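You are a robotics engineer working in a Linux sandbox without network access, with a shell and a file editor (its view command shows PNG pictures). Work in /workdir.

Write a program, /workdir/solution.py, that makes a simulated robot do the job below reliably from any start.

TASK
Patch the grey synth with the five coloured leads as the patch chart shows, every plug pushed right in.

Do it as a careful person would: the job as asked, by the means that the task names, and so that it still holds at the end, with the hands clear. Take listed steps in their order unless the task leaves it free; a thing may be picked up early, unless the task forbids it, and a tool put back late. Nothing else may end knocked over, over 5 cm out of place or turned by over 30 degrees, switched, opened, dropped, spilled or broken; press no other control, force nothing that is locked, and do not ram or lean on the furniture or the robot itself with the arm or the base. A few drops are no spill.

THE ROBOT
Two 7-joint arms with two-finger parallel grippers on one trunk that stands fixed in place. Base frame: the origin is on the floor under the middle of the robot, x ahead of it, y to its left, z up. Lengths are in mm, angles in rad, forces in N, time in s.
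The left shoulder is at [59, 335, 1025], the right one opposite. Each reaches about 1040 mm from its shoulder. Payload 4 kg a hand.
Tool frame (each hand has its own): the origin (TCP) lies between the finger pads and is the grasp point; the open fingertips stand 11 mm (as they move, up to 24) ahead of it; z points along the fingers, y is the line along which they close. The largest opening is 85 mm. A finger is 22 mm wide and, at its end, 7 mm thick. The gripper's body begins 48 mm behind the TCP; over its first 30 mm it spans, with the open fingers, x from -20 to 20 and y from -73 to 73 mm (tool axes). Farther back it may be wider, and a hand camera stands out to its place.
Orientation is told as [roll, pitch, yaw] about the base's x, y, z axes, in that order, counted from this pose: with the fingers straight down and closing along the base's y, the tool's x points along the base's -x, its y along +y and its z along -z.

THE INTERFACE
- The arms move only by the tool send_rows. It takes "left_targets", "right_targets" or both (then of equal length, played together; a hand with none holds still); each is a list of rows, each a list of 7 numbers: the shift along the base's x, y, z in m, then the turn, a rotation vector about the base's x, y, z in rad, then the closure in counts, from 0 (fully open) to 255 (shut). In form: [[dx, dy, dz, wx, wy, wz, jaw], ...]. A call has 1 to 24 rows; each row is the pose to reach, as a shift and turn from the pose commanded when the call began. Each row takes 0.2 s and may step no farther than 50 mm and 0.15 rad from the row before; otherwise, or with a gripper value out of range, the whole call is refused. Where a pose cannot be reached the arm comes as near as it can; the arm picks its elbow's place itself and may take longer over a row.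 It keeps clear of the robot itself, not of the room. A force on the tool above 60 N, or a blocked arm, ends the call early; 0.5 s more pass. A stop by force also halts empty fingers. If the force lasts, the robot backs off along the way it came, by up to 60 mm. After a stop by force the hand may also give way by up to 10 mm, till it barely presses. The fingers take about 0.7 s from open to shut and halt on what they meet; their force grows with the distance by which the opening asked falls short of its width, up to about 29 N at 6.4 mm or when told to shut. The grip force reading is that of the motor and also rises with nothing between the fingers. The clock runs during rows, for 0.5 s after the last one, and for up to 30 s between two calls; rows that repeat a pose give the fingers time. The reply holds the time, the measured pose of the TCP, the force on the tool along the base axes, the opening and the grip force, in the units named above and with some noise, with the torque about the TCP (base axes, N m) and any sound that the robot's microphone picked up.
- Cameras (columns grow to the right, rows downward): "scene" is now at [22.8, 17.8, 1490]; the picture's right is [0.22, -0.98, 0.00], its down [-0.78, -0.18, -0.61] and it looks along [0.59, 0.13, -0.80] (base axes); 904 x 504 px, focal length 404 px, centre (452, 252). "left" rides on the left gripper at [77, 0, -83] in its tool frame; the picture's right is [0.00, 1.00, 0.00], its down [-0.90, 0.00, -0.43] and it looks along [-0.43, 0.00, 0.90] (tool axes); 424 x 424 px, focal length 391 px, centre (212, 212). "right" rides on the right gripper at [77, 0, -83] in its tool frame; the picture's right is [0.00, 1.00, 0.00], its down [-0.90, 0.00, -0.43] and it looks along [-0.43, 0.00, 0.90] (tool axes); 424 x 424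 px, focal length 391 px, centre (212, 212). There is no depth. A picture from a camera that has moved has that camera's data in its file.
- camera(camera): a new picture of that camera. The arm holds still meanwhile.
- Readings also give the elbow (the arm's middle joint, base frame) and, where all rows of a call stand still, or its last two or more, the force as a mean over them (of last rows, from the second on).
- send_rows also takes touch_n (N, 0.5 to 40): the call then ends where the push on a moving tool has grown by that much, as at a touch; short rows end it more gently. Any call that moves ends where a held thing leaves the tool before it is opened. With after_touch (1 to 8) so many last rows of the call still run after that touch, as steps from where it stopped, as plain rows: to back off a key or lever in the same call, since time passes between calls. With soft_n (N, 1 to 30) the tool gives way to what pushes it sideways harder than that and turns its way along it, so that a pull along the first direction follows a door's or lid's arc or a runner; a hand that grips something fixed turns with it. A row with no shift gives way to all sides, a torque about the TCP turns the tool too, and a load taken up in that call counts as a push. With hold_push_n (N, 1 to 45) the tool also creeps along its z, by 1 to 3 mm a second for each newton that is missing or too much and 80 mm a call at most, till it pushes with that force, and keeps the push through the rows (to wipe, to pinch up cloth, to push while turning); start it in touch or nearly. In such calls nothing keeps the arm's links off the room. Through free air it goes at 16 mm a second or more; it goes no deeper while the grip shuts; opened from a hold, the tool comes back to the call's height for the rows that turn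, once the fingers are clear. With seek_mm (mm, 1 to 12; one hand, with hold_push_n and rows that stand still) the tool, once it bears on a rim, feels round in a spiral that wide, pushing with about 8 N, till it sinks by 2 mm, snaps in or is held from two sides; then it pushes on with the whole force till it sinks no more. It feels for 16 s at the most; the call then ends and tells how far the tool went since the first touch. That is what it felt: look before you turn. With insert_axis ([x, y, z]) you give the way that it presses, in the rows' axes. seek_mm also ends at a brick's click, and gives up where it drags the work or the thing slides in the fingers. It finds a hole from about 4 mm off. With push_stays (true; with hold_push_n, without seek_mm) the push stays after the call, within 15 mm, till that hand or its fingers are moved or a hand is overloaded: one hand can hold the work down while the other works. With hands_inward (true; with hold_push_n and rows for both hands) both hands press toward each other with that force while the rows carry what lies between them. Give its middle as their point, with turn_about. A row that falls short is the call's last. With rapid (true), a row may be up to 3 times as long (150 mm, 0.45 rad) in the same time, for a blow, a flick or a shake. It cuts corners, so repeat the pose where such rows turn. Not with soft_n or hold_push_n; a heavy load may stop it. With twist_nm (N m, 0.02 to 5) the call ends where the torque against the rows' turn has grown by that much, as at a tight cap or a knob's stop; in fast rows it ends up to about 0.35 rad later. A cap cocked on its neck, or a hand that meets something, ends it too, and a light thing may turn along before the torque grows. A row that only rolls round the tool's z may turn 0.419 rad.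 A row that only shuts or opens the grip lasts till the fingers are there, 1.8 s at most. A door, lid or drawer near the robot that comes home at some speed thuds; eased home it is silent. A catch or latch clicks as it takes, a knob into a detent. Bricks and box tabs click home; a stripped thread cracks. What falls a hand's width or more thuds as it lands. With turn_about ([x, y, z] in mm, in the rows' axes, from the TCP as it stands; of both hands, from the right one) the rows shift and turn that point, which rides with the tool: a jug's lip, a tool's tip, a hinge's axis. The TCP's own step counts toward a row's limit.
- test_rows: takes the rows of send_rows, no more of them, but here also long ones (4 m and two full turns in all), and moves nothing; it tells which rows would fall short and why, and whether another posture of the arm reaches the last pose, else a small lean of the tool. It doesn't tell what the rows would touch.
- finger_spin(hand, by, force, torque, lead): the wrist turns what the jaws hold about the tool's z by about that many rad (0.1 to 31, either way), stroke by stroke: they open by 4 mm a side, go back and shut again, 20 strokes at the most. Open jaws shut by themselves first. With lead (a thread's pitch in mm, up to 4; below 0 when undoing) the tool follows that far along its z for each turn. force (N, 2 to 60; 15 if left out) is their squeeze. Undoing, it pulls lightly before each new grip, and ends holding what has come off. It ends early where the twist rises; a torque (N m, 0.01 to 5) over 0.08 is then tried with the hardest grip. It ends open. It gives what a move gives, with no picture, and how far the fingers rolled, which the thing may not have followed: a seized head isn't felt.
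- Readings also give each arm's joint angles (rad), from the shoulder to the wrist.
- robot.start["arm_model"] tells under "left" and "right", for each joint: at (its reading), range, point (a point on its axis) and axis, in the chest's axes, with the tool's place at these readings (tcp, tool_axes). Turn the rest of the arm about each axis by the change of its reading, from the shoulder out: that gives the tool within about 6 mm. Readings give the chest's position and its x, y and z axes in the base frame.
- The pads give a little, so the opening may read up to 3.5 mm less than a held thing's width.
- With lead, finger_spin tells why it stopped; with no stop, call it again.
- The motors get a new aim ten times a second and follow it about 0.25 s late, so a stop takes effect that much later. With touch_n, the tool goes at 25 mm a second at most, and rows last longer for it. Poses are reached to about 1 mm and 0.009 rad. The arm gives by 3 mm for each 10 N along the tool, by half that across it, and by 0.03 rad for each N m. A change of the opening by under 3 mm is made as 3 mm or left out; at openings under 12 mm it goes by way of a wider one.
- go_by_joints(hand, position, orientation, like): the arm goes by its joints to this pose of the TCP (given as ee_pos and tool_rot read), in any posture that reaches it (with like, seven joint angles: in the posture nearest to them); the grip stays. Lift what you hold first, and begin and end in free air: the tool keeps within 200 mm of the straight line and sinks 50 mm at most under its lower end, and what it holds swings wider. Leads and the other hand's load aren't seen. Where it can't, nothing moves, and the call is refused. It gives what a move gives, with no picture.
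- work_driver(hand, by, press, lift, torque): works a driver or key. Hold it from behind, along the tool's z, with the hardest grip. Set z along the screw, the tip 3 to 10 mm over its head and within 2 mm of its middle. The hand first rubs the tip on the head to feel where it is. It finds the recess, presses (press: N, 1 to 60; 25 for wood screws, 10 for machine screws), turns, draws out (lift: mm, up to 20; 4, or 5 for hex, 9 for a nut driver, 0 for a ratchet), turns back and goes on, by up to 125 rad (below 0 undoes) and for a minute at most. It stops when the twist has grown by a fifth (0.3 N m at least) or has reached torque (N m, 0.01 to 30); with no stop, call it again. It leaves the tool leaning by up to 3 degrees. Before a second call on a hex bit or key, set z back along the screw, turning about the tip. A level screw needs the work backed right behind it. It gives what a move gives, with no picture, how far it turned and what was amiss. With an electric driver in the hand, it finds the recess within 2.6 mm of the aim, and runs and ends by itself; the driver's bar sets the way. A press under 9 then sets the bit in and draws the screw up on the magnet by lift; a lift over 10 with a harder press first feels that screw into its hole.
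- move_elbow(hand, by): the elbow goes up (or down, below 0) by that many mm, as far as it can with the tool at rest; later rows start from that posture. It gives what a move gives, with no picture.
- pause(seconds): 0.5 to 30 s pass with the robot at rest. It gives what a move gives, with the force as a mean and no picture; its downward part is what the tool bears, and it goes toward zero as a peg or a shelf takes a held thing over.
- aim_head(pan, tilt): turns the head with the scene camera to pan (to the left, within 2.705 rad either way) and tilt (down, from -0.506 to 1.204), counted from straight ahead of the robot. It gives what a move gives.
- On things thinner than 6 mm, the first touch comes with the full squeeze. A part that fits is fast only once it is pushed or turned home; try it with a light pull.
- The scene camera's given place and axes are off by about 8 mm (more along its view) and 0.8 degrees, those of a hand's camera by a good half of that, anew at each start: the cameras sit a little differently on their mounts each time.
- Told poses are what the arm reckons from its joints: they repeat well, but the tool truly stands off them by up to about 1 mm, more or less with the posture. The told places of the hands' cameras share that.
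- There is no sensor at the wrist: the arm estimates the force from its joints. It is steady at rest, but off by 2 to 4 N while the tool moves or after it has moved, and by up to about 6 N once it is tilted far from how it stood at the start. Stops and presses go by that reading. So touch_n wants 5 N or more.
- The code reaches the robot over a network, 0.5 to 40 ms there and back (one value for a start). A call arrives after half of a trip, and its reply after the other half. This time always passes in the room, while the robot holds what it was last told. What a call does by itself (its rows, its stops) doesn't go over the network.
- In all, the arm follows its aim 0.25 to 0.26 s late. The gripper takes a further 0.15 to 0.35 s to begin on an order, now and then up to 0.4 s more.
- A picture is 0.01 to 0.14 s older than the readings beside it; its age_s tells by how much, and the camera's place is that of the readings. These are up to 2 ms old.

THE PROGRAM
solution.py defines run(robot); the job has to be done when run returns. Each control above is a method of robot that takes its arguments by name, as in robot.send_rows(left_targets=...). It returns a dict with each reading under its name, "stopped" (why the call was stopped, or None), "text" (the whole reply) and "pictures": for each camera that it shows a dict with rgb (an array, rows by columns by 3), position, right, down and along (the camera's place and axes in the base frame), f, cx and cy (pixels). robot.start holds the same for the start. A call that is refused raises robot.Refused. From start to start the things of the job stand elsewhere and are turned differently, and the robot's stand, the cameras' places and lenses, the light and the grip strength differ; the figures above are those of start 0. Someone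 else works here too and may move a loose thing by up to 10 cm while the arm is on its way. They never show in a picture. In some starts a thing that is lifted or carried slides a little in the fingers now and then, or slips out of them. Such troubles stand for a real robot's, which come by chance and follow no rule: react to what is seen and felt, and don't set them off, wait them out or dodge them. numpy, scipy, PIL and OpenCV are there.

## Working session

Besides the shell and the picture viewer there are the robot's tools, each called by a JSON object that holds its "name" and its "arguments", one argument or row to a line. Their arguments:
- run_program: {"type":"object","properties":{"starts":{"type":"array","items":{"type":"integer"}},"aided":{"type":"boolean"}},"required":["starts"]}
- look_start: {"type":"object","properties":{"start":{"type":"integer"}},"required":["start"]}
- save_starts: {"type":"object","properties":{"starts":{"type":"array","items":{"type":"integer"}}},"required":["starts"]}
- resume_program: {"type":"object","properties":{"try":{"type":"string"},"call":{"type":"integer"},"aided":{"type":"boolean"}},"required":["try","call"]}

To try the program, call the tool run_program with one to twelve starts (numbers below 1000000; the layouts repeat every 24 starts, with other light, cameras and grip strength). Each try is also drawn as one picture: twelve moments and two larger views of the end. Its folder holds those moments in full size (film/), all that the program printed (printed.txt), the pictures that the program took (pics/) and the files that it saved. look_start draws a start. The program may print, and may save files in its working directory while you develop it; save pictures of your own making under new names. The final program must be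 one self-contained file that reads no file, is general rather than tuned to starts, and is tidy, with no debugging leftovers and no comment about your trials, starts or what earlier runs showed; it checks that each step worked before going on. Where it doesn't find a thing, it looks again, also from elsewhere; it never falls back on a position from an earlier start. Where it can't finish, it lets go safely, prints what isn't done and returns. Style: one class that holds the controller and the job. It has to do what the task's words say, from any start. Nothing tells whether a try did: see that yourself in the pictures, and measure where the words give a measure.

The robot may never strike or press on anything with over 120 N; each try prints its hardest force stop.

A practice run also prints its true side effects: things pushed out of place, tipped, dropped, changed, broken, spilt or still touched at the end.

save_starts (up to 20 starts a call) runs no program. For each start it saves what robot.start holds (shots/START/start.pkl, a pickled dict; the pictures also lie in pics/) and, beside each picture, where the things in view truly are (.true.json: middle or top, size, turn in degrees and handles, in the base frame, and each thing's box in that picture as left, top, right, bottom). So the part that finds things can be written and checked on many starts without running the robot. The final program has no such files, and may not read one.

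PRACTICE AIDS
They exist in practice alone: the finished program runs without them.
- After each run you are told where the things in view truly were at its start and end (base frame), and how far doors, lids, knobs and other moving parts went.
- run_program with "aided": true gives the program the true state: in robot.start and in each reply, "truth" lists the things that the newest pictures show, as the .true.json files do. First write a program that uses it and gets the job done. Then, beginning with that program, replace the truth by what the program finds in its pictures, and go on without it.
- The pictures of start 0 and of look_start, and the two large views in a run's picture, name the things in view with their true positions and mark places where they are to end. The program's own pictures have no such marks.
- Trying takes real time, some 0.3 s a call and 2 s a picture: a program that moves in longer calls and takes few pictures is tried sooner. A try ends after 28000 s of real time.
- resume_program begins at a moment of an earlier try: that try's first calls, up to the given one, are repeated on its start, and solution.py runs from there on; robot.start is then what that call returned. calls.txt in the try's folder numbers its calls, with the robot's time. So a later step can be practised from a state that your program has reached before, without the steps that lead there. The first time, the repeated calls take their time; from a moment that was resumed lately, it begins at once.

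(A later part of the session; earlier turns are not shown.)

```bash
cd /workdir && cat src/e_plan.py
```

```text
    # ------------------------------------------------------------------ choosing what to do

    def reaches(self, pose, point=TCP):
        """Whether the arm can put a point of the tool at a pose, and keep off the wall."""
        axes = hand_axes(*pose[3:])
        place = pose[:3] - axes @ point
        return (WRIST_RANGE[0] < np.linalg.norm(place + axes @ WRIST - SHOULDER) < WRIST_RANGE[1]
                and (place + self.outline @ axes.T)[:, 1].max() < self.wall - 6)

    def collides(self, pose):
        """Whether a hand pose is out of reach or meets something."""
        points = pose[:3] + self.outline @ hand_axes(*pose[3:]).T
        u, d, h = self.local(points).T
        hit = (np.abs(u) < SYNTH_HALF_WIDTH + 4) & (d < 5) & (d > -SYNTH_DEPTH - 4) & (h < SYNTH_HEIGHT + 4)
        for jack in self.filled:
            hit |= (np.abs(u - JACKS[jack, 0]) < 12) & (d > 0) & (d < 42) & (h < JACKS[jack, 2] + 9)
        hit |= (h < 85) & (self.read_map(self.map.layers['foreign'], points) > 0.5)
        return hit.any() or not self.reaches(pose)

    def grasp_for(self, pose, grips=GRIPS):
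        """The first of the grips that the hand can take at a pose (x, y, yaw); None if it can take none."""
        return next((grasp for grip in grips if not self.collides(grasp := table_grasp(pose, *grip))), None)

    @staticmethod
    def clearance(pose, points, own=False, front=15):
        """The distance from the axis of a plug at that pose, up to front, to the nearest of the points on a lead."""
        along, aside = relative(points, pose)
        distance = np.hypot(along - np.clip(along, -10, front), aside)
        itself = (np.abs(aside) < 4) & (along > 10) & (along < PIN_TIP + 4)
        if own:
            itself |= (along < BARREL_FRONT + 4) & (np.abs(aside) < 9.5 + 0.6 * np.maximum(-20 - along, 0))
        return distance[~itself].min(initial=100)

    def room_at(self, plug, colours=COLOURS, front=15):
        """The clearance of a loose plug from the leads named."""
        return min(self.clearance(plug.pose, self.mapped_points(colour), colour == plug.colour, front)
                   for colour in colours)

    def failures(self, colour, pose):
        """How often a lead has been tried for at that place."""
        return sum(other == colour and np.linalg.norm(place[:2] - pose[:2]) < 12 for other, place in self.attempts)

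    def empty_jacks(self, colour):
        return [jack for jack in self.patch[colour] if jack not in self.filled]

    def on_table(self, u, d, turn=0.0):
        """The pose (x, y, yaw) at a place by the synth, turned to the left from facing it."""
        return np.r_[self.at([u, d, 0])[:2], self.panel[2] + turn]

    def facing(self, u, d, h, tilt=HANG_TILT):
        """The hand's pose at a place by the synth, facing it."""
        return np.r_[self.at([u, d, h]), self.panel[2], 0, tilt]

    def loop_shape(self, colour):
        """Points below a lead once it has both its plugs in."""
        left, right = np.sort(JACKS[list(self.patch[colour]), 0])
        middle, half = (left + right) / 2, max(16, 0.27 * (right - left))
        depth = 166 - 0.0015 * (right - left) ** 2
        corners = ((left, 0), (left, 45), (middle - half, depth - 35), (middle, depth),
                   (middle + half, depth - 35), (right, 45), (right, 0))
        return polyline(*[self.on_table(*corner)[:2] for corner in corners])

    def unfit(self, colour, pose):
        """The cost of laying a plug at a pose (x, y, yaw), whatever other leads lie there."""
        if self.grasp_for(pose, GRIPS[:1]) is None or pose[0] < self.edge + 55:
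            return 2.0
        unseen = not np.isfinite(self.read_map(self.map.slant, placed(grid((-20, 20), (-20, 20)), pose))).all()
        return 0.3 * unseen + 0.4 * self.failures(colour, pose) + max(0, abs(self.local([*pose[:2], 0])[0]) - 220) / 100

    def landings(self, colour, jack):
        """Ways to lay down a hanging lead's far plug as the other goes to a jack: its pose, the cost and the path."""
        home, across = JACKS[jack, 0], JACKS[sum(self.patch[colour]) - jack, 0] - JACKS[jack, 0]
        for side, apart, d in grid((-1, 1), range(110, 201, 15), range(130, 221, 30)):
            u = home + side * (apart + 24)
            over = d - HANGS_BEHIND
            path = [self.facing(u, over, HANG_HEIGHT), self.facing(u - side * 10, over, HANGS_BELOW - 12),
                    self.facing((u + home) / 2 - side * 10, (over + 50) / 2, HANGS_BELOW - 90)]
            pose = self.on_table(home + side * apart, d, -side * np.arctan2(apart, 180 - d))
            if np.hypot(apart + BOOT_END, d - 40) < LEASH and self.reaches(path[0], tip_in(GRIPS[0])):
                kink = max(0, -side * across - 40) / 150      # a cord that is taken back across stays by the panel
                tried = sum(np.exp(-np.linalg.norm(place - path[0]) / 50)
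                            for other, place in self.drapes if other == colour)
                yield pose, self.unfit(colour, pose) + kink + tried + (abs(apart - 170) + abs(d - 190)) / 600, path

    def grips_at(self, jack, filled):
        """The grips with which the arm can push a plug into a jack between the filled ones."""
        lean = lean_for(jack, frozenset(filled))
        place = self.at(JACKS[jack] - [0, PIN_LENGTH + 6, 0])
        return [grip for grip in GRIPS
                if lean is not None and self.reaches(np.r_[place, self.panel[2], lean, grip[0]], tip_in(grip))]

    def ready_plugs(self, colour, grips=GRIPS, beside=COLOURS):
        """The loose plugs of a lead that the hand can take from between the leads named, the freest first.

        A plug that was draped lies on top of the other leads, so that they may pass under its pin.
        """
        front, needed = (0, ROOM - 6) if len(self.empty_jacks(colour)) == 1 else (15, ROOM - 3)
        plugs = [plug for plug in self.loose_plugs(colour) if self.grasp_for(plug.pose, grips) is not None
                 and self.failures(colour, plug.pose) < 2 and self.room_at(plug, beside, front) > needed]
        return sorted(plugs, key=lambda plug: self.failures(colour, plug.pose) - min(self.room_at(plug), 30) / 20
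                      + np.abs(self.grasp_for(plug.pose, grips)[3:]) @ [0.05, 0, 0.5])

    def plan(self, colours):
        """Of the loose leads, the one to take now, its first jack and the path that lays down its other plug.

        That begins the order in which plugs are least likely to lie under or beside other leads.
        """
        def risks(colour, poses, doubt):
            """Poses by leads by (as it lies, once it is patched): the risk that it is in the fingers' way."""
            table = np.reshape([[(risk(self.clearance(pose, lying[other], other == colour), doubt),
                                  risk(self.clearance(pose, loops[other]), doubt + 4)) for other in COLOURS]
                                for pose in poses], (-1, len(COLOURS), 2))
            return table * [1, 0.9]
        lying = {colour: self.mapped_points(colour) for colour in COLOURS}
        loops = {colour: self.loop_shape(colour) for colour in COLOURS}
        taking, laying = {}, {}
        for colour in colours:
            taking[colour] = risks(colour, [plug.pose for plug in self.ready_plugs(colour, beside=[colour])], 2)
            for jack in self.patch[colour]:
                ways = list(self.landings(colour, jack))
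                table = risks(colour, [way[0] for way in ways], 7)
                table[:, COLOURS.index(colour)] = 0
                laying[jack] = table, np.array([way[1] for way in ways]), [way[2] for way in ways]

        @cache
        def awkward(jack, filled):
            """The cost of getting at a jack between the filled ones."""
            return min((0.1 * bool(lean_for(jack, filled)) + tilt / 2 for tilt, _ in self.grips_at(jack, filled)),
                       default=np.inf)

        @cache
        def best(left):
            """The cost of patching the leads that are left, and the first step."""
            if not left:
                return 0, None
            done = [int(colour in colours and colour not in left) for colour in COLOURS]
            filled = frozenset(self.filled).union(*(self.patch[colour] for colour in colours if colour not in left))
            options = []
            for colour in left:
                freeing = taking[colour][:, range(len(COLOURS)), done].max(1).min(initial=1)
                cost = freeing * (0.3 + 0.08 * len(left)) + 0.15 * len(left) * self.setbacks[colour]
                cost += best(tuple(other for other in left if other != colour))[0]
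                for one, two in permutations(self.patch[colour]):
                    table, costs, paths = laying[one]
                    costs = costs + table[:, range(len(COLOURS)), done].max(1)
                    if paths and two not in filled:
                        reaching = awkward(one, filled) + awkward(two, filled | {one})
                        options.append((cost + reaching + costs.min(), (colour, one, paths[costs.argmin()])))
            return cheapest(options)
        cost, step = best(tuple(colours))
        self.note('plan cost', round(cost, 2))
        if cost == np.inf:
            raise RuntimeError('the hand cannot get at all the jacks')
        return step

    def plug_behind(self, colour, place):
        """Where the plug lies that a pull at a place on a lead draws first; if none shows, the lead's far end."""
        points = self.mapped_points(colour)
        ends = [plug.pose[:2] for plug in self.loose_plugs(colour)]
        return min(ends, key=lambda end: np.linalg.norm(end - place),
                   default=points[np.linalg.norm(points - place, axis=1).argmax()])

    def outward(self, colour, pose):
        """The direction square to a lead's cord at a pose (x, y, yaw), away from the lead's other leg."""
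        along, aside = relative(self.mapped_points(colour), pose)
        return ahead(pose[2] - np.copysign(np.pi / 2, aside[np.hypot(along, aside) < 80].sum()))[:2]

    def pinches(self, colour, near=None):
        """For each leg of a lead: the cost and the grasp of the pinch on its cord where the fingers have most room."""
        points = np.concatenate([self.mapped_points(other) for other in COLOURS])
        ends = np.reshape([plug.pose[:2] for plug in self.loose_plugs(colour)], (-1, 2))
        legs = {}
        for piece in self.cord_pieces(colour):
            along, aside = relative(points, piece)
            distance = np.hypot(np.maximum(np.abs(along) - 6, 0), aside)
            left, right = (distance[side * aside > 4 + along ** 2 / 60].min(initial=25) for side in (1, -1))
            shift = np.clip((min(left, 19) - min(right, 19)) / 2, -3.5, 3.5)
            room, leg = min(left - shift, right + shift), np.linalg.norm(ends - piece[:2], axis=1).min(initial=200)
            if room < 11 or leg < 40 or piece[0] < self.edge + 15:
                continue
            for turn in (0, np.pi):
                grasp = self.grasp_for(piece + shift * ahead(piece[2] + np.pi / 2) + turn * UP, CORD_GRIPS)
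                if grasp is not None and (near is None or np.linalg.norm((grasp - near)[:4] * [1, 1, 0, 20]) < 30):
                    cost = self.failures(colour, grasp) - room / 12 + grasp[5] + 0.2 * abs(grasp[3]) + leg / 200
                    legs.setdefault(self.outward(colour, piece)[1] > 0, []).append((cost, grasp))
        return [cheapest(options) for options in legs.values()]

    def tow_from(self, colour, grasp):
        """The cost and the hand's poses of the low tow from a pinch that is likeliest to leave a plug lying free.

        The cord is drawn back from the plug, then aside. Away from its other leg, that also parts the two plugs.
        """
        others = np.concatenate([self.mapped_points(other) for other in COLOURS if other != colour])
        points, tree = np.r_[others, self.mapped_points(colour)], KDTree(others)
        pinch = shifted(grasp, FINGERTIP)[:2]
        leg, outward = self.plug_behind(colour, pinch) - pinch, self.outward(colour, np.r_[pinch, grasp[3]])
        options = []
        for back, on, out in grid((10, 40, 70, 100), range(-150, 61, 30), span(255, 30)):
            corners = pinch + np.array([(0, 0), (-back, 0), (on, out)]) @ [unit(leg), outward]
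            if corners[1, 0] < min(pinch[0] - 25, TOW_LIMIT) or corners[2, 0] < self.edge + 25:
                continue
            lag = unit(unit(leg) - 0.7 * unit(corners[2] - corners[1]))       # the stiff cord trails only a little
            plug = np.r_[corners[2] + np.linalg.norm(leg) * lag, heading(lag)]
            track = polyline(*corners, step=10)
            crossings = (tree.query(np.r_[track, track + leg])[0] < 8).sum()
            cost = self.unfit(colour, plug) + 2 * risk(self.clearance(plug, points) - 10, 10)
            options.append((cost + np.clip((130 - out) / 150, 0, 1.5) + 0.02 * (crossings + len(track)), corners))
        for cost, corners in sorted(options, key=lambda option: option[0]):
            way = [grasp + np.r_[corner - pinch, TOW_HEIGHT, 0, 0, 0] for corner in corners]
            if not any(map(self.collides, polyline(*way, step=40))):
                return cost, way
        return np.inf, None

    def tow_for(self, colour, near=None):
        """The best pinch on a lead's cord, then the hand's poses that tow it; None if there is none."""
        options = []
        for cost, grasp in self.pinches(colour, near):
            towing, way = self.tow_from(colour, grasp)
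            if way:
                options.append((cost / 2 + towing, [grasp, *way]))
        return cheapest(options)[1]
```

```bash
cd /workdir && cat src/f_act.py
```

```text
    # ------------------------------------------------------------------ handling a plug

    def look_closely(self, grasp, way, point):
        """Maps the table afresh from over a grasp, with the arm ready to take a point of the tool along a way."""
        station = (*grasp[:2], TABLE + 230, grasp[3], 0.35)
        if not self.reaches(camera_pose(*station)):
            station = (max(grasp[0], 450), np.clip(grasp[1], -130, self.wall - 70), TABLE + 230, 0, 0.2)
        self.draw_map(*self.look_from(station, then=[grasp, *(shifted(pose, -point) for pose in way)]), fresh=0.35)

    def grip(self, grasp, jaw):
        """Comes down on a grasp and shuts the fingers. Gives their opening, or 0 if something is in the way."""
        self.set_jaw(jaw)
        over = grasp + np.r_[20 * UP, 0, 0, 0]
        if not self.travel(np.r_[over[:2], self.pose()[2], over[3:]], over, step=20, rest=2):
            return 0
        self.settle(over)
        before = self.force()
        arrived = self.travel(grasp, step=6, rest=2)
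        self.note('down', self.pose() - grasp, self.force() - before)
        on_a_cord = (self.force() - before)[2] > 6 or self.pose()[2] > grasp[2] + 1.8
        if not arrived or on_a_cord and jaw == FOR_PLUG:
            return 0
        if jaw == FOR_CORD and not on_a_cord:
            self.nudge(-1.5 * UP)     # a cord is so thin that the fingertips have to touch the table
        self.set_jaw(SHUT)
        return self.set_jaw(SHUT)

    def let_go(self):
        """Opens the fingers a little and leaves the way they point, till the hand is high over everything."""
        if self.jaw == SHUT:
            self.set_jaw(FOR_PLUG)
            self.set_jaw(FOR_PLUG)
        for _ in range(3):
            here = self.pose()
            away = here + np.r_[-self.tool()[1][:, 2] * np.clip(TABLE + 135 - here[2], 0, 110), 0, 0, 0]
            if self.travel(away, np.r_[away[:2], max(here[2], TABLE + 190), here[3], 0, here[5]], step=25):
                return

    def carry(self, *stops, point=TCP):
        """Like travel, but slowly and minding the force, lest something that has caught shift the synth."""
        for index, stop in enumerate(stops, 1):
            self.travel(stop, point=point, step=15, rest=2 * (index == len(stops)), touch_n=SNAG_FORCE)
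            if (self.state['stopped'] or self.state['left_grip_width'] < 1
                    or np.linalg.norm((self.pose(point) - stop)[:3]) > 6):
                self.note('   stalled', self.force(), self.state['left_grip_width'])
                return False
        return True

    def lifting(self, low):
        """The poses by which a lead is lifted till it hangs free; the plug's tail dips, so that cords slide off it."""
        u, d, _ = self.local(low[:3])
        top = self.at([u, np.clip(d, 100, 130), HANG_HEIGHT])
        top[:2] = max(top[0], 450), np.clip(top[1], -80, self.wall - 70)
        dipped = np.r_[low[:5], max(low[5], HANG_TILT)]
        return [dipped if self.reaches(dipped, tip_in(GRIPS[0])) else low, np.r_[top, 0, 0, HANG_TILT]]

    def in_front(self, jack):
        """The pose of a plug's tip from which the hand looks at a jack."""
        return self.facing(JACKS[jack, 0], 55, CARRY_HEIGHT + 10, 0.42)

    def way_to(self, jack, start, landing):
        """The poses of a plug's tip from the table to the front of a jack.

        With a landing path the whole lead is lifted, and draped over the others so that its second plug lies free.
        """
        low = np.r_[start[:2], TABLE + CARRY_HEIGHT, start[3:]]
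        return [*(self.lifting(low) + landing if landing else [low]), self.in_front(jack)]

    def deliver(self, colour, hold, jack, landing, start):
        """Carries a plug to its jack and pushes it home; if that fails, lays it down at the start of its way."""
        if landing:
            self.drapes.append((colour, landing[0]))
        if self.carry(*self.way_to(jack, self.pose(hold.tip), landing), point=hold.tip) and self.insert(hold, jack):
            self.filled[jack] = colour
            self.checked &= len(self.filled) < 2 * len(COLOURS)
        else:
            self.put_back(start, hold.tip)

    def put_back(self, start, tip):
        """Lowers the plug, if it is still in the hand, to a pose of its tip on the table."""
        here = self.pose(tip)
        if self.state['left_grip_width'] < PLUG_RADIUS:
            return
        over = [np.r_[pose[:2], max(here[2], TABLE + CARRY_HEIGHT), pose[3:]] for pose in (here, start)]
        if np.linalg.norm(here[:2] - start[:2]) > 15:
            self.travel(*over, point=tip, step=15)
        self.travel(start + np.r_[20 * UP, 0, 0, 0], point=tip, step=15)
        self.carry(start + np.r_[4 * UP, 0, 0, 0], point=tip)

    def lean_at(self, jack):
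        return lean_for(jack, frozenset(self.filled))

    def jack_axes(self, jack):
        """The directions into a jack, and to the right and up as the hand leans there."""
        return hand_axes(self.panel[2], self.lean_at(jack), 0) * [1, 1, -1]

    def jack_pose(self, jack, tilt, *offset):
        """The hand's pose, told for the pin's tip, at an offset along a jack's axes."""
        place = self.at(JACKS[jack]) + np.median(self.offsets, 0) + self.jack_axes(jack) @ offset
        return np.r_[place, self.panel[2], self.lean_at(jack), tilt]

    def pushing(self, jack, tilt):
        """The poses, told for the pin's tip, between which the hand rocks a plug home."""
        return [self.jack_pose(jack, tilt + rock, PIN_LENGTH, 0, 0) for rock in (-ROCK, ROCK)]

    def depth(self, tip, jack):
        """How far the tip of the pin is past a jack's mouth."""
        return (self.pose(tip)[:3] - self.at(JACKS[jack])) @ ahead(self.panel[2])

    def rock(self, tip):
        """Rocks the pushing hand about the pin, which frees one that binds in its jack."""
        place, axes = self.tool()
        swings = ROCK * np.sin(np.arange(1, 9) * np.pi / 4)
        turns = np.r_[np.outer(swings, axes[:, 1]), np.outer(0.57 * swings, axes[:, 2]), np.zeros((1, 3))]
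        frames = [(place, turn @ axes) for turn in Rotation.from_rotvec(turns).as_matrix()]
        self.note('', (n := (~self.safe(self.foresee(self.posture(), frames))).sum()), 'ROCK CUT', quiet=not n)
        self.send(np.c_[0 * turns, turns * self.safe(self.foresee(self.posture(), frames))],
                  turn_about=(axes @ tip - 8 * ahead(self.panel[2])).tolist())

    def push_home(self, tip, jack, pushed, unloaded, snapped=False):
        """Pushes and rocks a plug on from the depth commanded so far, and eases off. Tells whether it snapped in.

        The snap comes a little before the end, so the push lasts till the plug goes no deeper.
        """
        forward, _, up = self.jack_axes(jack).T
        way, depth = forward + 0.08 * up, self.depth(tip, jack)
        for target in np.repeat((12, 16, 19.5, 22, 25, 28), 2):
            if target == pushed:
                self.rock(tip)
            else:
                self.nudge((target - pushed) * way)
            pushed, before, depth = target, depth, self.depth(tip, jack)
            self.note(' push', pushed, (self.pose(tip)[:3] - self.at(JACKS[jack])) @ self.jack_axes(jack), self.force() - unloaded, 'SNAP' * self.heard('snap'))
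            snapped |= self.heard('snap') and depth > PIN_LENGTH - 6
            if self.state['stopped']:
                return snapped
            home = snapped and pushed > depth + 4 and depth < before + 0.5
            jammed = depth < pushed / 2 - 1.5 or (unloaded - self.force()) @ forward > PUSH_FORCE
            if home or jammed or depth > PIN_LENGTH + 3:
                break
        self.nudge((depth + 1 - pushed) * way, step=4)
        return snapped

    def feel_for(self, hold, jack):
        """Probes till the pin enters a jack. Gives the force before that and the pin's offset; None if it doesn't."""
        forward, _, up = self.jack_axes(jack).T
        for right, high in PROBES:
            aim = self.jack_pose(jack, hold.tilt, -4, right, high)
            self.travel(aim, point=hold.tip, step=3, rest=2)
            if self.state['left_grip_width'] < PLUG_RADIUS or not self.settle(aim, hold.tip):
                self.note('   unsettled', self.pose(hold.tip) - aim)
                return None
            unloaded = self.force()
            self.nudge(11 * forward)
            self.note(' probe', right, high, round(hold.tilt, 2), (self.pose(hold.tip)[:3] - self.at(JACKS[jack])) @ self.jack_axes(jack), self.force() - unloaded, 'roll', round(aim[4], 2))
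            if (depth := self.depth(hold.tip, jack)) > 3:
                return unloaded, self.pose(hold.tip)[:3] - self.at(JACKS[jack]) - depth * forward + SAG * up
            self.nudge(-11 * forward, step=4)
        return None

    def insert(self, hold, jack):
        """From in front of a jack, pushes the plug home; else ends there again.

        If the pin jams in the mouth, the hand sweeps any cord down from the jack and tilts for a dip of the plug.
        """
        forward, _, up = self.jack_axes(jack).T
        level, dips, sweep = hold.tilt, list(DIPS), [(-12, 0, 0)]
        while dips:
            hold.tilt = level + dips.pop(0)
            self.checked = self.follow_panel(self.look())
            over = self.jack_pose(jack, hold.tilt, -14, 0, CARRY_HEIGHT + 5 - JACKS[jack, 2])
            if not self.checked:
                return False
            self.shift_elbow(tool_frames([self.pose(hold.tip), over, *self.pushing(jack, hold.tilt)], hold.tip))
            entered = (self.carry(over, *(self.jack_pose(jack, hold.tilt, *offset) for offset in sweep), point=hold.tip)
                       and self.feel_for(hold, jack))
            if entered:
                unloaded, offset = entered
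                if self.push_home(hold.tip, jack, 7, unloaded):
                    self.offsets.append(offset)
                    return True
                shift = offset - np.median(self.offsets, 0)
                hold.tip, sweep = hold.tip - shift @ self.tool()[1], [(-6, 0, 15), (-6, 0, -14), (-6, 0, 0)]
                dips.sort(key=lambda dip: abs(dip - shift @ up / PIN_LENGTH))
            self.nudge(-max(self.depth(hold.tip, jack) + 14, 0) * forward, step=4)
            if not (self.travel(over, self.in_front(jack), point=hold.tip, step=12, rest=3) and entered):
                break
        self.checked = False
        return False

    def grip_at_jack(self, jack, out=0.0, then=()):
        """Grips a plug that stands in a jack, that far out. Gives its tip and tilt in the hand; None if it has none."""
        grip = next(iter(self.grips_at(jack, self.filled)), None)
        if grip is None:
            return None
        over, on = (self.jack_pose(jack, grip[0], PIN_LENGTH - out, 0, height) for height in (50, 0))
        high = over + np.r_[90 * UP, 0, 0, 0]
        hold, self.jaw = SimpleNamespace(tip=tip_in(grip), tilt=grip[0]), FOR_PLUG
        if not (self.fly(*(shifted(pose, -hold.tip) for pose in (high, *self.pushing(jack, hold.tilt), *then)))
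                and self.travel(over, point=hold.tip, step=25) and self.carry(on, point=hold.tip)):
            return None
        hold.unloaded = self.force()
        self.set_jaw(SHUT)
        return hold if abs(self.set_jaw(SHUT) - 2 * PLUG_RADIUS) < 2 else None

    def press_in(self, jack, out):
        """Pushes home a plug that stands that far out of its jack; one that is nearly in won't snap again."""
        self.presses[jack] += 1
        if hold := self.grip_at_jack(jack, out):
            self.push_home(hold.tip, jack, PIN_LENGTH - out, hold.unloaded, snapped=out < 5)
        self.let_go()

    def unplug(self, hold, jack):
        """Draws the plug in the hand out of its jack and clear of the others. Tells whether it came."""
        forward, popped, self.checked = ahead(self.panel[2]), self.popped, False
        for _ in range(8):
            self.nudge(-3 * forward)
            self.note(' pull', self.depth(hold.tip, jack), self.force() - hold.unloaded)
            if (self.force() - hold.unloaded) @ forward > PUSH_FORCE:
                self.nudge((PIN_LENGTH - self.depth(hold.tip, jack) + 7) * forward)
                return False
        self.popped = popped
        del self.filled[jack]
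        return True

    def drape_again(self, colour):
        """Takes a lead's first plug out and back by another way, as the fingers can't get at its second one."""
        _, jack, landing = self.plan([colour])
        self.note('==', colour, 'again', jack, self.local(landing[0][:3]).round())
        hold = self.grip_at_jack(jack, then=self.way_to(jack, self.in_front(jack), landing))
        if hold and self.unplug(hold, jack):
            self.carry(self.jack_pose(jack, hold.tilt, -18, 0, CARRY_HEIGHT - JACKS[jack, 2]), point=hold.tip)
            self.deliver(colour, hold, jack, landing, self.facing(JACKS[jack, 0], 180, PLUG_RADIUS, hold.tilt))
        self.let_go()

    def lay_out(self, colour):
        """Tows a lead whose plugs the fingers can't get at by its cord, to where they can. Tells whether it did."""
        self.setbacks[colour] += 1
        self.note('==', colour, 'lay')
        if not (rough := self.tow_for(colour)):
            return False
        self.attempts.append((colour, rough[0]))
        self.look_closely(rough[0], rough[1:], TCP)
        way = self.tow_for(colour, near=rough[0])
        self.note('pinch at', self.uv(rough[0][[0, 1, 3]]), way and self.uv(way[0][[0, 1, 3]]), rough[0][5])
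        if pinched := bool(way) and abs(self.grip(way[0], FOR_CORD) - 2 * CORD_RADIUS) < 2:
            self.note('tow', self.state['left_grip_width'], *(self.local(p[:3])[:2].round() for p in way))
            self.carry(*way[1:])
        self.let_go()
        return pinched

    # ------------------------------------------------------------------ the job

    def check_panel(self):
        """Sees where the synth is and which plugs are in, and presses any that stands out."""
        places = np.array([-110, 0, 125])
        for _ in range(2):
            views = self.look_from(*[self.panel_station(u, self.panel[2]) for u in places])
            if self.follow_panel(*views):
                break
            self.find_panel()
        empty = {jack for view in views for jack in self.sight_jacks(view)}
        self.filled = {jack: colour for jack, colour in self.filled.items() if jack not in empty}
        outs = {jack: self.stands_out(views[np.abs(places - JACKS[jack, 0]).argmin()], jack) for jack in self.filled}
        self.note('inspect', *(f'{self.filled[jack][0]}{jack}:{out:.1f}' for jack, out in outs.items()))
        self.proud = [jack for jack, out in outs.items() if out > (3 if self.presses[jack] else 1.5)]
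        self.checked, self.popped = True, False
        for jack in self.proud:
            if self.presses[jack] < 2:
                self.press_in(jack, outs[jack])
                self.checked = False

    def place(self, plug, jack, landing):
        """Takes a plug to its jack, if a close look bears out that the fingers have room for it."""
        self.note('==', plug.colour, jack, self.uv(plug.pose), 'room', round(self.room_at(plug)), 'landing', landing and self.local(landing[0][:3]).round())
        grips = self.grips_at(jack, self.filled)
        grasp = self.grasp_for(plug.pose, grips)
        hold = held(plug.pose, grasp)
        way = self.way_to(jack, shifted(grasp, hold.tip), landing)
        self.look_closely(grasp, way + self.pushing(jack, hold.tilt), hold.tip)
        found = [other for other in self.ready_plugs(plug.colour, grips)
                 if np.linalg.norm((other.pose - plug.pose)[:2]) < 35 and np.cos((other.pose - plug.pose)[2]) > 0.8]
        self.note('close', [(self.uv(other.pose), round(other.score, 2), round(self.room_at(other))) for other in self.loose_plugs(plug.colour)], len(found))
        self.attempts.append((plug.colour, plug.pose))
        if found:
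            closer = self.grasp_for(found[0].pose, grips)
            closer[3] = nearest_turn(closer[3], grasp[3])
            if abs(self.grip(closer, FOR_PLUG) - 2 * PLUG_RADIUS) < 2:
                self.note('shut', self.state['left_grip_width'])
                hold = held(found[0].pose, self.pose())
                self.deliver(plug.colour, hold, jack, landing, self.pose(hold.tip))
            self.let_go()

    def next_step(self):
        """The lead to deal with next, its jack and, if both its plugs are loose, the path that lays down the other."""
        for colour in COLOURS:
            if len(empty := self.empty_jacks(colour)) == 1:
                return colour, *empty, None
        return self.plan([colour for colour in COLOURS if self.empty_jacks(colour)])

    def advance(self, searched):
        """Does what the map calls for. Tells whether that may have moved a lead."""
        colour, jack, landing = self.next_step()
        if plugs := self.ready_plugs(colour, self.grips_at(jack, self.filled)):
            self.place(plugs[0], jack, landing)
            return True
        if not (searched or self.loose_plugs(colour)):
            return False
        if landing:
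            return self.lay_out(colour)
        self.drape_again(colour)
        return True

    def patch_all(self):
        """Returns once all the plugs are in and have been looked over."""
        self.clear_the_stage()
        self.patch = self.find_patch(self.find_panel())
        self.note('panel', self.panel, self.mount, 'wall', round(self.wall), 'edge', round(self.edge), self.patch)
        searches = 0
        for _ in range(ROUNDS):
            if self.popped or not self.checked:
                self.check_panel()
            elif len(self.filled) == 2 * len(COLOURS):
                return
            elif not self.survey(searches % len(SURVEYS)):
                self.note('no jacks seen')
                self.checked, searches = False, searches + 1
            else:
                searches = 0 if self.advance(searched=searches > 0) else searches + 1
        raise RuntimeError('too many attempts failed')

    def run(self):
        try:
            self.patch_all()
        except (RuntimeError, self.robot.Refused) as trouble:
            print(f'Stopped: {trouble}.')
        for colour in COLOURS:
            if sum(plug == colour and jack not in self.proud for jack, plug in self.filled.items()) < 2:
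                print(f'Not done: the {colour} lead has a plug that is not right in.')
        self.let_go()
        self.fly(PARKED)


def run(robot):
    Patcher(robot).run()
```

```bash
cd /workdir && cat src/b_move.py src/d_map.py src/z_dbg.py
```

```text
    # ------------------------------------------------------------------ moving

    def tool(self, hand='left'):
        """The measured place and axes of a tool."""
        turn = Rotation.from_euler('xyz', self.state[hand + '_tool_rot']).as_matrix()
        return np.array(self.state[hand + '_ee_pos'], float), turn * [-1, 1, -1]

    def pose(self, point=TCP):
        """The left hand's pose, told for a point of its tool frame."""
        place, axes = self.tool()
        yaw, roll, pitch = Rotation.from_matrix(axes * [1, -1, -1]).as_euler('ZXY')
        return np.r_[place + axes @ point, nearest_turn(yaw, self.yaw), roll, -pitch]

    def send(self, rows, **options):
        """Sends rows of a shift and a turn to the left hand, which keeps its grip."""
        self.state = self.robot.send_rows(left_targets=[[*map(float, row), self.jaw] for row in rows], **options)
        self.yaw = self.pose()[3]
        self.popped |= self.heard('pop')

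    def heard(self, sound):
        return any(line.startswith('heard') and sound in line for line in self.state['text'].splitlines())

    def travel(self, *stops, point=TCP, step=45.0, rest=1, **options):
        """Takes a point of the tool through the poses given. Tells whether it arrived."""
        frames = tool_frames([self.pose(point), *stops], point, step)
        frames += frames[-1:] * rest
        while len(frames) > 1:
            if len(self.safe_part(frames[:21])) < len(frames[:21]):
                self.shift_elbow(frames[:21])
            (place, axes), *following = self.safe_part(frames[:21])
            if not following:
                return False
            self.send([np.r_[(p - place) / 1000, Rotation.from_matrix(a @ axes.T).as_rotvec()] for p, a in following],
                      **options)
            if self.state['stopped'] or np.linalg.norm(self.tool()[0] - following[-1][0]) > 12:
                return False
            frames = frames[len(following):]
        miss = self.pose(point) - stops[-1]
        return np.linalg.norm(miss[:3]) < 4 and np.linalg.norm(miss[3:]) < 0.04

    def settle(self, pose, point=TCP):
        """Takes out what little is left between the measured pose and the one wanted. Tells whether it is little."""
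        for _ in range(2):
            miss = self.pose(point) - pose
            if np.linalg.norm(miss[:3]) > 3:
                return False
            if np.linalg.norm(miss[:3]) > 0.4 or np.linalg.norm(miss[3:]) > 0.006:
                self.travel(pose, point=point, step=5)
        return np.linalg.norm((self.pose(point) - pose)[:3]) < 2.5

    def nudge(self, shift, step=2.5, rest=2):
        """Shifts the commanded pose, which differs from the measured one while the hand pushes."""
        count = 1 + int(np.linalg.norm(shift) / step)
        self.send([np.r_[np.asarray(shift) * min(k / count, 1) / 1000, 0, 0, 0] for k in range(1, count + rest + 1)])

    def set_jaw(self, jaw):
        """Moves the fingers and gives their opening."""
        self.jaw = jaw
        self.send([np.zeros(6)] * 2)
        return self.state['left_grip_width']

    def force(self):
        return np.array(self.state['left_wrist_force'], float)

    def posture(self):
        return np.array([self.state['left_joint angles']], float)

    def arm(self, postures):
        """For each row of joint angles: the joints' places, how they move the tool, and the tool's place and axes."""
        model = self.robot.start['arm_model']['left']
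        turn = np.tile(np.transpose(self.state['chest axes']), (len(postures), 1, 1))
        shift, joints, spins = self.state['chest position'], [], []
        for point, axis, angles in zip(model['point'], model['axis'], (postures - model['at']).T):
            joints.append(turn @ point + shift)
            spins.append(turn @ axis)
            turn = Rotation.from_rotvec(spins[-1] * angles[:, None]).as_matrix() @ turn
            shift = joints[-1] - turn @ point
        joints, spins, tcp = np.stack(joints, 1), np.stack(spins, 1), turn @ model['tcp'] + shift
        effects = np.concatenate([np.cross(spins, tcp[:, None] - joints) / 1000, spins], 2)
        return joints, effects, tcp, turn @ np.transpose(model['tool_axes'])

    def foresee(self, postures, frames):
        """What becomes of each posture at each of the tool frames, which the arm follows by the least joint motion."""
        course = []
        for place, axes in frames:
            for _ in range(2):
                _, effects, tcp, tool = self.arm(postures)
                miss = np.c_[(place - tcp) / 1000, Rotation.from_matrix(axes @ tool.transpose(0, 2, 1)).as_rotvec()]
                damped = effects.transpose(0, 2, 1) @ effects + 2e-4 * np.eye(6)
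                postures = postures + (effects @ np.linalg.solve(damped, miss[..., None]))[..., 0]
            course.append(postures)
        return np.array(course)

    def margins(self, postures):
        """How far each posture keeps the elbow from the wall and the head, and the joints from their ends."""
        low, high = np.transpose(self.robot.start['arm_model']['left']['range'])
        x, y, _ = self.arm(postures.reshape(-1, 7))[0][:, 3].T.reshape(3, *postures.shape[:-1])
        return np.minimum.reduce([self.wall - ELBOW_RADIUS - y, np.hypot(x, y) - HEAD_ROOM,
                                  MM_A_RAD * np.minimum(postures - low, high - postures).min(-1)])

    def safe(self, postures):
        """Whether each posture has a margin, or at least about as much as the present one."""
        return self.margins(postures) > min(self.margins(self.posture())[0] - 4, 0)

    def safe_part(self, frames):
        """The first tool frames, as far as the arm keeps its margins."""
        return frames[:1 + np.cumprod(self.safe(self.foresee(self.posture(), frames[1:]))).sum()]

    def ease(self, postures, frames):
        """The least margin of each posture along the frames; also from a straight wrist, where it would flip."""
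        course = self.foresee(postures, frames)
        return np.minimum(self.margins(course), MM_A_RAD * np.abs(course[..., 5])).min(0)

    def better_postures(self, least, pose, *then):
        """The postures at a pose that the arm can swing to, with more ease for the poses to follow; the best first."""
        guesses = HOME_POSTURE + np.outer(span(1.8, 0.15), [0.7, 0, 1, 0, -0.3, 0, 0])
        postures = self.foresee(guesses, tool_frames([HOME] * 3 + [pose] * 3))[-1]
        flipped = postures * [1, 1, 1, 1, 1, -1, 1] + np.pi * np.array([0, 0, 0, 0, 1, 0, 1])
        postures = nearest_turn(np.r_[postures, flipped], 0)
        swings = np.linspace(self.posture(), postures, 12)[1:]
        _, _, places, axes = self.arm(swings.reshape(-1, 7))
        hands = (places[:, None] + self.outline[::4] @ axes.transpose(0, 2, 1)).reshape(*swings.shape[:2], -1, 3)
        free = ((hands[..., 1] < self.wall - 4) & (hands[..., 2] > min(TABLE + 115, pose[2] - 45))).all((0, 2))
        free &= self.safe(swings).all(0) & (swivel(postures) < np.pi / 2)
        scores = np.minimum(self.ease(postures, tool_frames([pose, *then])), AMPLE) - 4 * np.abs(postures[:, 4])
        self.note('   posture', round(least), '->', round(scores[free].max(initial=-999)))
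        return [postures[index] for index in np.argsort(-scores) if free[index] and scores[index] > least]

    def swing(self, pose, posture):
        """Takes the hand to a pose by the joints. Tells whether the robot would."""
        turn = Rotation.from_matrix(hand_axes(*pose[3:]) * [-1, 1, -1]).as_euler('xyz')
        try:
            self.state = self.robot.go_by_joints(hand='left', position=pose[:3].tolist(), orientation=turn.tolist(),
                                                 like=posture.tolist())
        except self.robot.Refused:
            self.note('   REFUSED', pose, posture)
            return False
        self.yaw = pose[3]
        return True

    def shift_elbow(self, frames):
        """With the tool at rest, moves the elbow in small steps to where it suits the tool frames to follow."""
        pose, idle = self.pose(), np.linalg.svd(self.arm(self.posture())[1][0])[0][:, -1]
        options = []
        for step in (idle, -idle):
            way = self.posture()
            while len(way) < 10 and self.safe(way).all() and swivel(way[-1]) <= max(swivel(way[0]), np.pi / 2):
                options.append((3 * len(way) - min(self.ease(way[-1:], frames)[0], AMPLE), way[1:]))
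                way = np.r_[way, self.foresee(way[-1:] + 0.25 * unit(step), frames[:1])[0]]
                step = way[-1] - way[-2]
        self.note('   elbow', round(options[0][0]), '->', round(cheapest(options)[0]), n := len(cheapest(options)[1]), quiet=not n and options[0][0] < -30)
        for posture in cheapest(options)[1]:
            if not self.swing(pose, posture):
                break

    def fly(self, pose, *then):
        """Takes the empty hand to a pose, if need be in a new posture that suits the poses to follow."""
        as_it_is = self.ease(self.posture(), tool_frames([self.pose(), pose, *then]))[0]
        if as_it_is < AMPLE - 15:
            for posture in self.better_postures(as_it_is, pose, *then):
                if self.swing(pose, posture):
                    break
        return self.travel(pose, rest=3)

    def clear_the_stage(self):
        """Parks the right hand and takes the left one home, where its camera is on the far side."""
        shift = (np.array([380, -400, 1120]) - self.tool('right')[0]) / 1000
        count = 1 + int(np.linalg.norm(shift) / 0.045)
        self.state = self.robot.send_rows(
            right_targets=[[*map(float, shift * k / count), 0, 0, 0, OPEN] for k in range(1, count + 1)])
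        self.travel(np.r_[HOME[:3], self.pose()[3:]])
        self.swing(HOME, HOME_POSTURE)

    # ------------------------------------------------------------------ the leads on the table

    def read_map(self, layer, points):
        """The values of one of the map's layers at points on the table."""
        return sample(layer, points[..., :2] - self.map.corner)

    def draw_map(self, view, fresh=0.0):
        """Enters a view in the map where no view has looked more steeply down, and in a cone fresh wide."""
        pixels = self.project(view, self.map.points).astype(np.float32)
        rows, columns = (np.indices(view.rgb.shape[:2]) - view.centre[::-1, None, None]) / view.f
        clear = np.uint8((rows < 0.09) | (np.abs(columns) < 0.3))
        hidden = [grid((-161, 161), (3, -102), (0, 102))]
        hidden += [JACKS[jack] + grid((-8, 8), (0, 42), (-8, 8)) for jack in self.filled]
        for box in hidden:
            cv2.fillConvexPoly(clear, cv2.convexHull(np.int32(self.project(view, self.at(box)).round())), 0)
        seen = cv2.remap(clear, pixels, None, cv2.INTER_NEAREST) > 0
        rgb = cv2.remap(view.rgb, pixels, None, cv2.INTER_LINEAR, borderMode=cv2.BORDER_REPLICATE)
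        layers, hue, saturation = tints(rgb)
        layers['white'] = np.clip(3 - 10 * saturation, 0, 1) * bright_strips(
            rgb.mean(2), np.maximum.reduce([*layers.values()]), seen & (self.map.points[..., 0] > self.edge + 12))
        tan = np.uint8((saturation > 0.3) & (np.abs(hue - 28) < 13) & seen & (self.map.points[..., 0] > self.edge + 25))
        layers['foreign'] = cv2.dilate(cv2.erode(tan, np.ones((7, 7))), np.ones((35, 35)))
        slant = np.linalg.norm(self.map.points[..., :2] - view.place[:2], axis=2) / (view.place[2] - TABLE)
        better = seen & (slant < np.maximum(self.map.slant, fresh))
        self.map.slant[better] = slant[better]
        for name, layer in layers.items():
            self.map.layers.setdefault(name, np.zeros(seen.shape, np.float32))[better] = layer[better]

    def survey(self, number):
        """Maps the table round the synth, a pixel to the mm. Tells whether the synth is where it was.

        The first of the surveys begins a new map; the others are drawn over it.
        """
        if number == 0:
            corner = np.round(self.panel[:2]) - [400, 450]
            x, y = np.meshgrid(np.arange(620) + corner[0], np.arange(900) + corner[1])
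            self.map = SimpleNamespace(corner=corner, layers={}, slant=np.full(x.shape, np.inf),
                                       points=np.dstack([x, y, np.full(x.shape, TABLE + PLUG_RADIUS)]))
        self.map.slant += 10
        apart, out, height = SURVEYS[number]
        places = self.at([(-apart, out, height), (0, out + 30, height), (apart, out, height)])
        places[:, 1] = np.clip(places[:, 1], -150, self.wall - 110)
        views = self.look_from(*[(*place, 0, 0.52) for place in places[::1 if self.pose()[1] > self.panel[1] else -1]])
        for view in views:
            self.draw_map(view)
        return any(self.sight_jacks(view) or len(self.plugs_shown(view)) > 1 for view in views)

    def match_plug(self, colour, poses):
        """How well a plug of that colour fits the map at each pose (x, y, yaw)."""
        barrel = grid(np.linspace(-15.5, 11.5, 10), (-4.5, -2, 0, 2, 4.5))
        tail = grid(np.arange(-40, -18, 3), [0])
        sides = grid(np.linspace(-15, 11, 8), (-7.5, 7.5))
        ends = np.r_[grid((14.5, 17, 21), (-4.5, -3, 3, 4.5)), grid((-19, -23, -27), (-6, 6))]
        return sum(weight * self.read_map(self.map.layers[colour], placed(points, poses)).mean(1)
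                   for points, weight in ((barrel, 0.75), (tail, 0.25), (sides, -0.4), (ends, -0.6)))

    def loose_plugs(self, colour):
        """The plugs of that colour that the map shows on the table."""
        thick = cv2.blur(self.map.layers[colour], (9, 9)) > 0.7
        thick &= cv2.blur(self.map.layers[colour], (35, 35)) < 0.62
        spots = self.map.points[::2, ::2, :2][thick[::2, ::2]]
        if not len(spots):
            return []
        poses = np.array([(x, y, yaw) for x, y in spots for yaw in np.arange(0, 2 * np.pi, np.pi / 15)])
        scores = np.concatenate([self.match_plug(colour, some) for some in batches(poses)])
        plugs = []
        while len(plugs) < 2 - list(self.filled.values()).count(colour) and scores.max() > 0.35:
            pose = poses[scores.argmax()]
            for size in (1, 0.25):
                trials = pose + size * grid(span(3, 1), span(3, 1), span(0.16, 0.04))
                fits = self.match_plug(colour, trials)
                pose = trials[fits.argmax()]
            along, aside = relative(poses, pose)
            scores[(np.abs(along) < 25) & (np.abs(aside) < 9)] = 0
            if fits.max() > 0.5:
                plugs.append(SimpleNamespace(colour=colour, pose=pose, score=fits.max()))
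        return plugs

    def mapped_points(self, colour):
        """The x and y of points on the lead of that colour."""
        mask = cv2.morphologyEx(np.uint8(self.map.layers[colour] > 0.45), cv2.MORPH_OPEN, np.ones((2, 2)))
        _, labels, stats, _ = cv2.connectedComponentsWithStats(mask)
        solid = (mask > 0) & (stats[labels, cv2.CC_STAT_AREA] > 30) & (self.map.points[..., 0] > self.edge + 10)
        return self.map.points[::2, ::2, :2][solid[::2, ::2]]

    def cord_pieces(self, colour):
        """Poses (x, y, yaw) on straight pieces of the cord of that colour, each in one of its two directions."""
        line, sides = grid(span(12, 3), [0]), grid(span(12, 4), (-4.5, 4.5))
        spots = self.mapped_points(colour)
        poses = np.array([(x, y, yaw) for x, y in spots for yaw in span(np.pi / 2, np.pi / 30)[1:]]).reshape(-1, 3)
        fits = sum(weight * self.read_map(self.map.layers[colour], placed(points, poses)).mean(1)
                   for points, weight in ((line, 1), (sides, -1)))
        pieces = []
        while fits.max(initial=0) > 0.55:
            pieces.append(poses[fits.argmax()])
            fits[np.linalg.norm(poses[:, :2] - pieces[-1][:2], axis=1) < 7] = 0
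        return pieces


import pickle as _pk, time as _tm, traceback as _tb
np.set_printoptions(precision=2, suppress=True, linewidth=220, legacy='1.25')
class _Robot:
    def __init__(s, r): s.r = r; s.start = r.start; s.Refused = r.Refused; s.n = 0; s.log = open('log.txt', 'w'); s.rec = []; s.truth = {}; s.state = None; s.t0 = _tm.time()
    def __getattr__(s, k):
        f = getattr(s.r, k)
        def g(**kw):
            r = f(**kw); s.n += 1
            if k == 'move_elbow': print('   [%d] elbow' % s.n, s.state and s.state['left_elbow'], r['left_elbow'], np.subtract(r['left_ee_pos'], s.state['left_ee_pos']) if s.state else '', r['text'][:0], file=s.log, flush=True)
            if k == 'go_by_joints':
                d = np.array(r['left_joint angles']) - kw['like']
                if np.abs(d).max() > 0.15: print('   [%d] JOINTS OFF' % s.n, np.array(kw['like']), d, file=s.log, flush=True)
            extra = [l[:130] for l in r['text'].split('\n') if l != 'heard: snap' and any(w in l for w in ('heard', 'leant', 'short', 'block', 'left the', 'slid', 'could not'))]
            if extra or r.get('stopped'): print('   [%d]' % s.n, (r.get('stopped') or '')[:110], extra, file=s.log, flush=True)
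            if 'left_ee_pos' in r: s.state = {a: b for a, b in r.items() if a not in ('pictures', 'truth')}
            if k == 'camera':
                s.truth = r.get('truth') or []
                s.rec.append(dict(n=s.n, cam=kw['camera'], pic={a: b for a, b in r['pictures'][kw['camera']].items() if a != 'rgb'}, truth=s.truth, state=s.state))
            return r
        return g
class _Dbg(Patcher):
    def note(s, *a, quiet=False): quiet or print('[%d]' % s.robot.n, *a, file=s.robot.log, flush=True)
    def uv(s, p): return (*s.local([*p[:2], 0])[:2].round().astype(int).tolist(), round(np.degrees(nearest_turn(p[2] - s.panel[2], 0))))
    def next_step(s):
        s.note('loose', ' '.join(c[0].upper() + str(s.uv(p.pose)) for c in COLOURS for p in s.loose_plugs(c)))
        col = {'red': (255, 0, 0), 'green': (0, 255, 0), 'blue': (60, 60, 255), 'yellow': (255, 255, 0), 'white': (255, 255, 255), 'foreign': (90, 0, 90)}
        V = sum(s.map.layers[k][..., None] * np.array(col[k]) for k in col) + (s.map.slant < 99)[..., None] * 40
        cv2.imwrite('map%03d.png' % s.robot.n, np.clip(V, 0, 255).astype(np.uint8).transpose(1, 0, 2)[::-1, ::-1, ::-1])
        t = _tm.process_time(); r = Patcher.next_step(s); s.note('plan cost time', round(_tm.process_time() - t, 1)); return r
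    def look(s, camera='left'):
        v = Patcher.look(s, camera); s.robot.rec[-1].update(panel=s.panel, mount=s.mount, filled=dict(s.filled), jaw=s.jaw, wall=s.wall, edge=s.edge)
        if s.jaw == SHUT and 0:
            p, R = s.tool()
            for t in s.robot.truth:
                if t['name'].endswith('plug') and np.linalg.norm(t['centre'] - p) < 35: s.note('   true in hand', R.T @ (t['centre'] - p), t['yaw'], t['tilt'])
        return v
    def send(s, rows, **k):
        a, A = s.tool(); want = s.foresee(s.posture(), [(a + 1000 * np.array(r[:3]), Rotation.from_rotvec(r[3:6]).as_matrix() @ A) for r in rows])[-1, 0] if len(rows) > 4 and 'turn_about' not in k else None
        Patcher.send(s, rows, **k)
        if want is not None and not s.state['stopped'] and np.abs(s.posture()[0] - want).max() > 0.3: s.note('   MISPREDICTED', want, s.posture()[0])
    def travel(s, *a, **k):
        ok = Patcher.travel(s, *a, **k)
        if not ok and (s.state['stopped'] or k.get('rest', 1)): s.note('   NOT ARRIVED', np.array(a[-1]), s.pose(k.get('point', TCP)), np.array(s.state['left_joint angles']), s.state['left_elbow'])
        s.elbow = max(getattr(s, 'elbow', -999), s.state['left_elbow'][1] - s.wall) if s.chart is not None else -999
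        return ok
def run(robot):
    r = _Robot(robot); p = _Dbg(r)
    try: p.run()
    except Exception: _tb.print_exc(file=r.log); print('EXC')
    p.note('end', p.state['time_s'], 'real', round(_tm.time() - r.t0), 'elbow', round(getattr(p, 'elbow', 0)), len(p.filled)); print('filled', len(p.filled), 'time', p.state['time_s'], 'attempts', len(p.attempts))
    _pk.dump(r.rec, open('rec.pkl', 'wb'))
```

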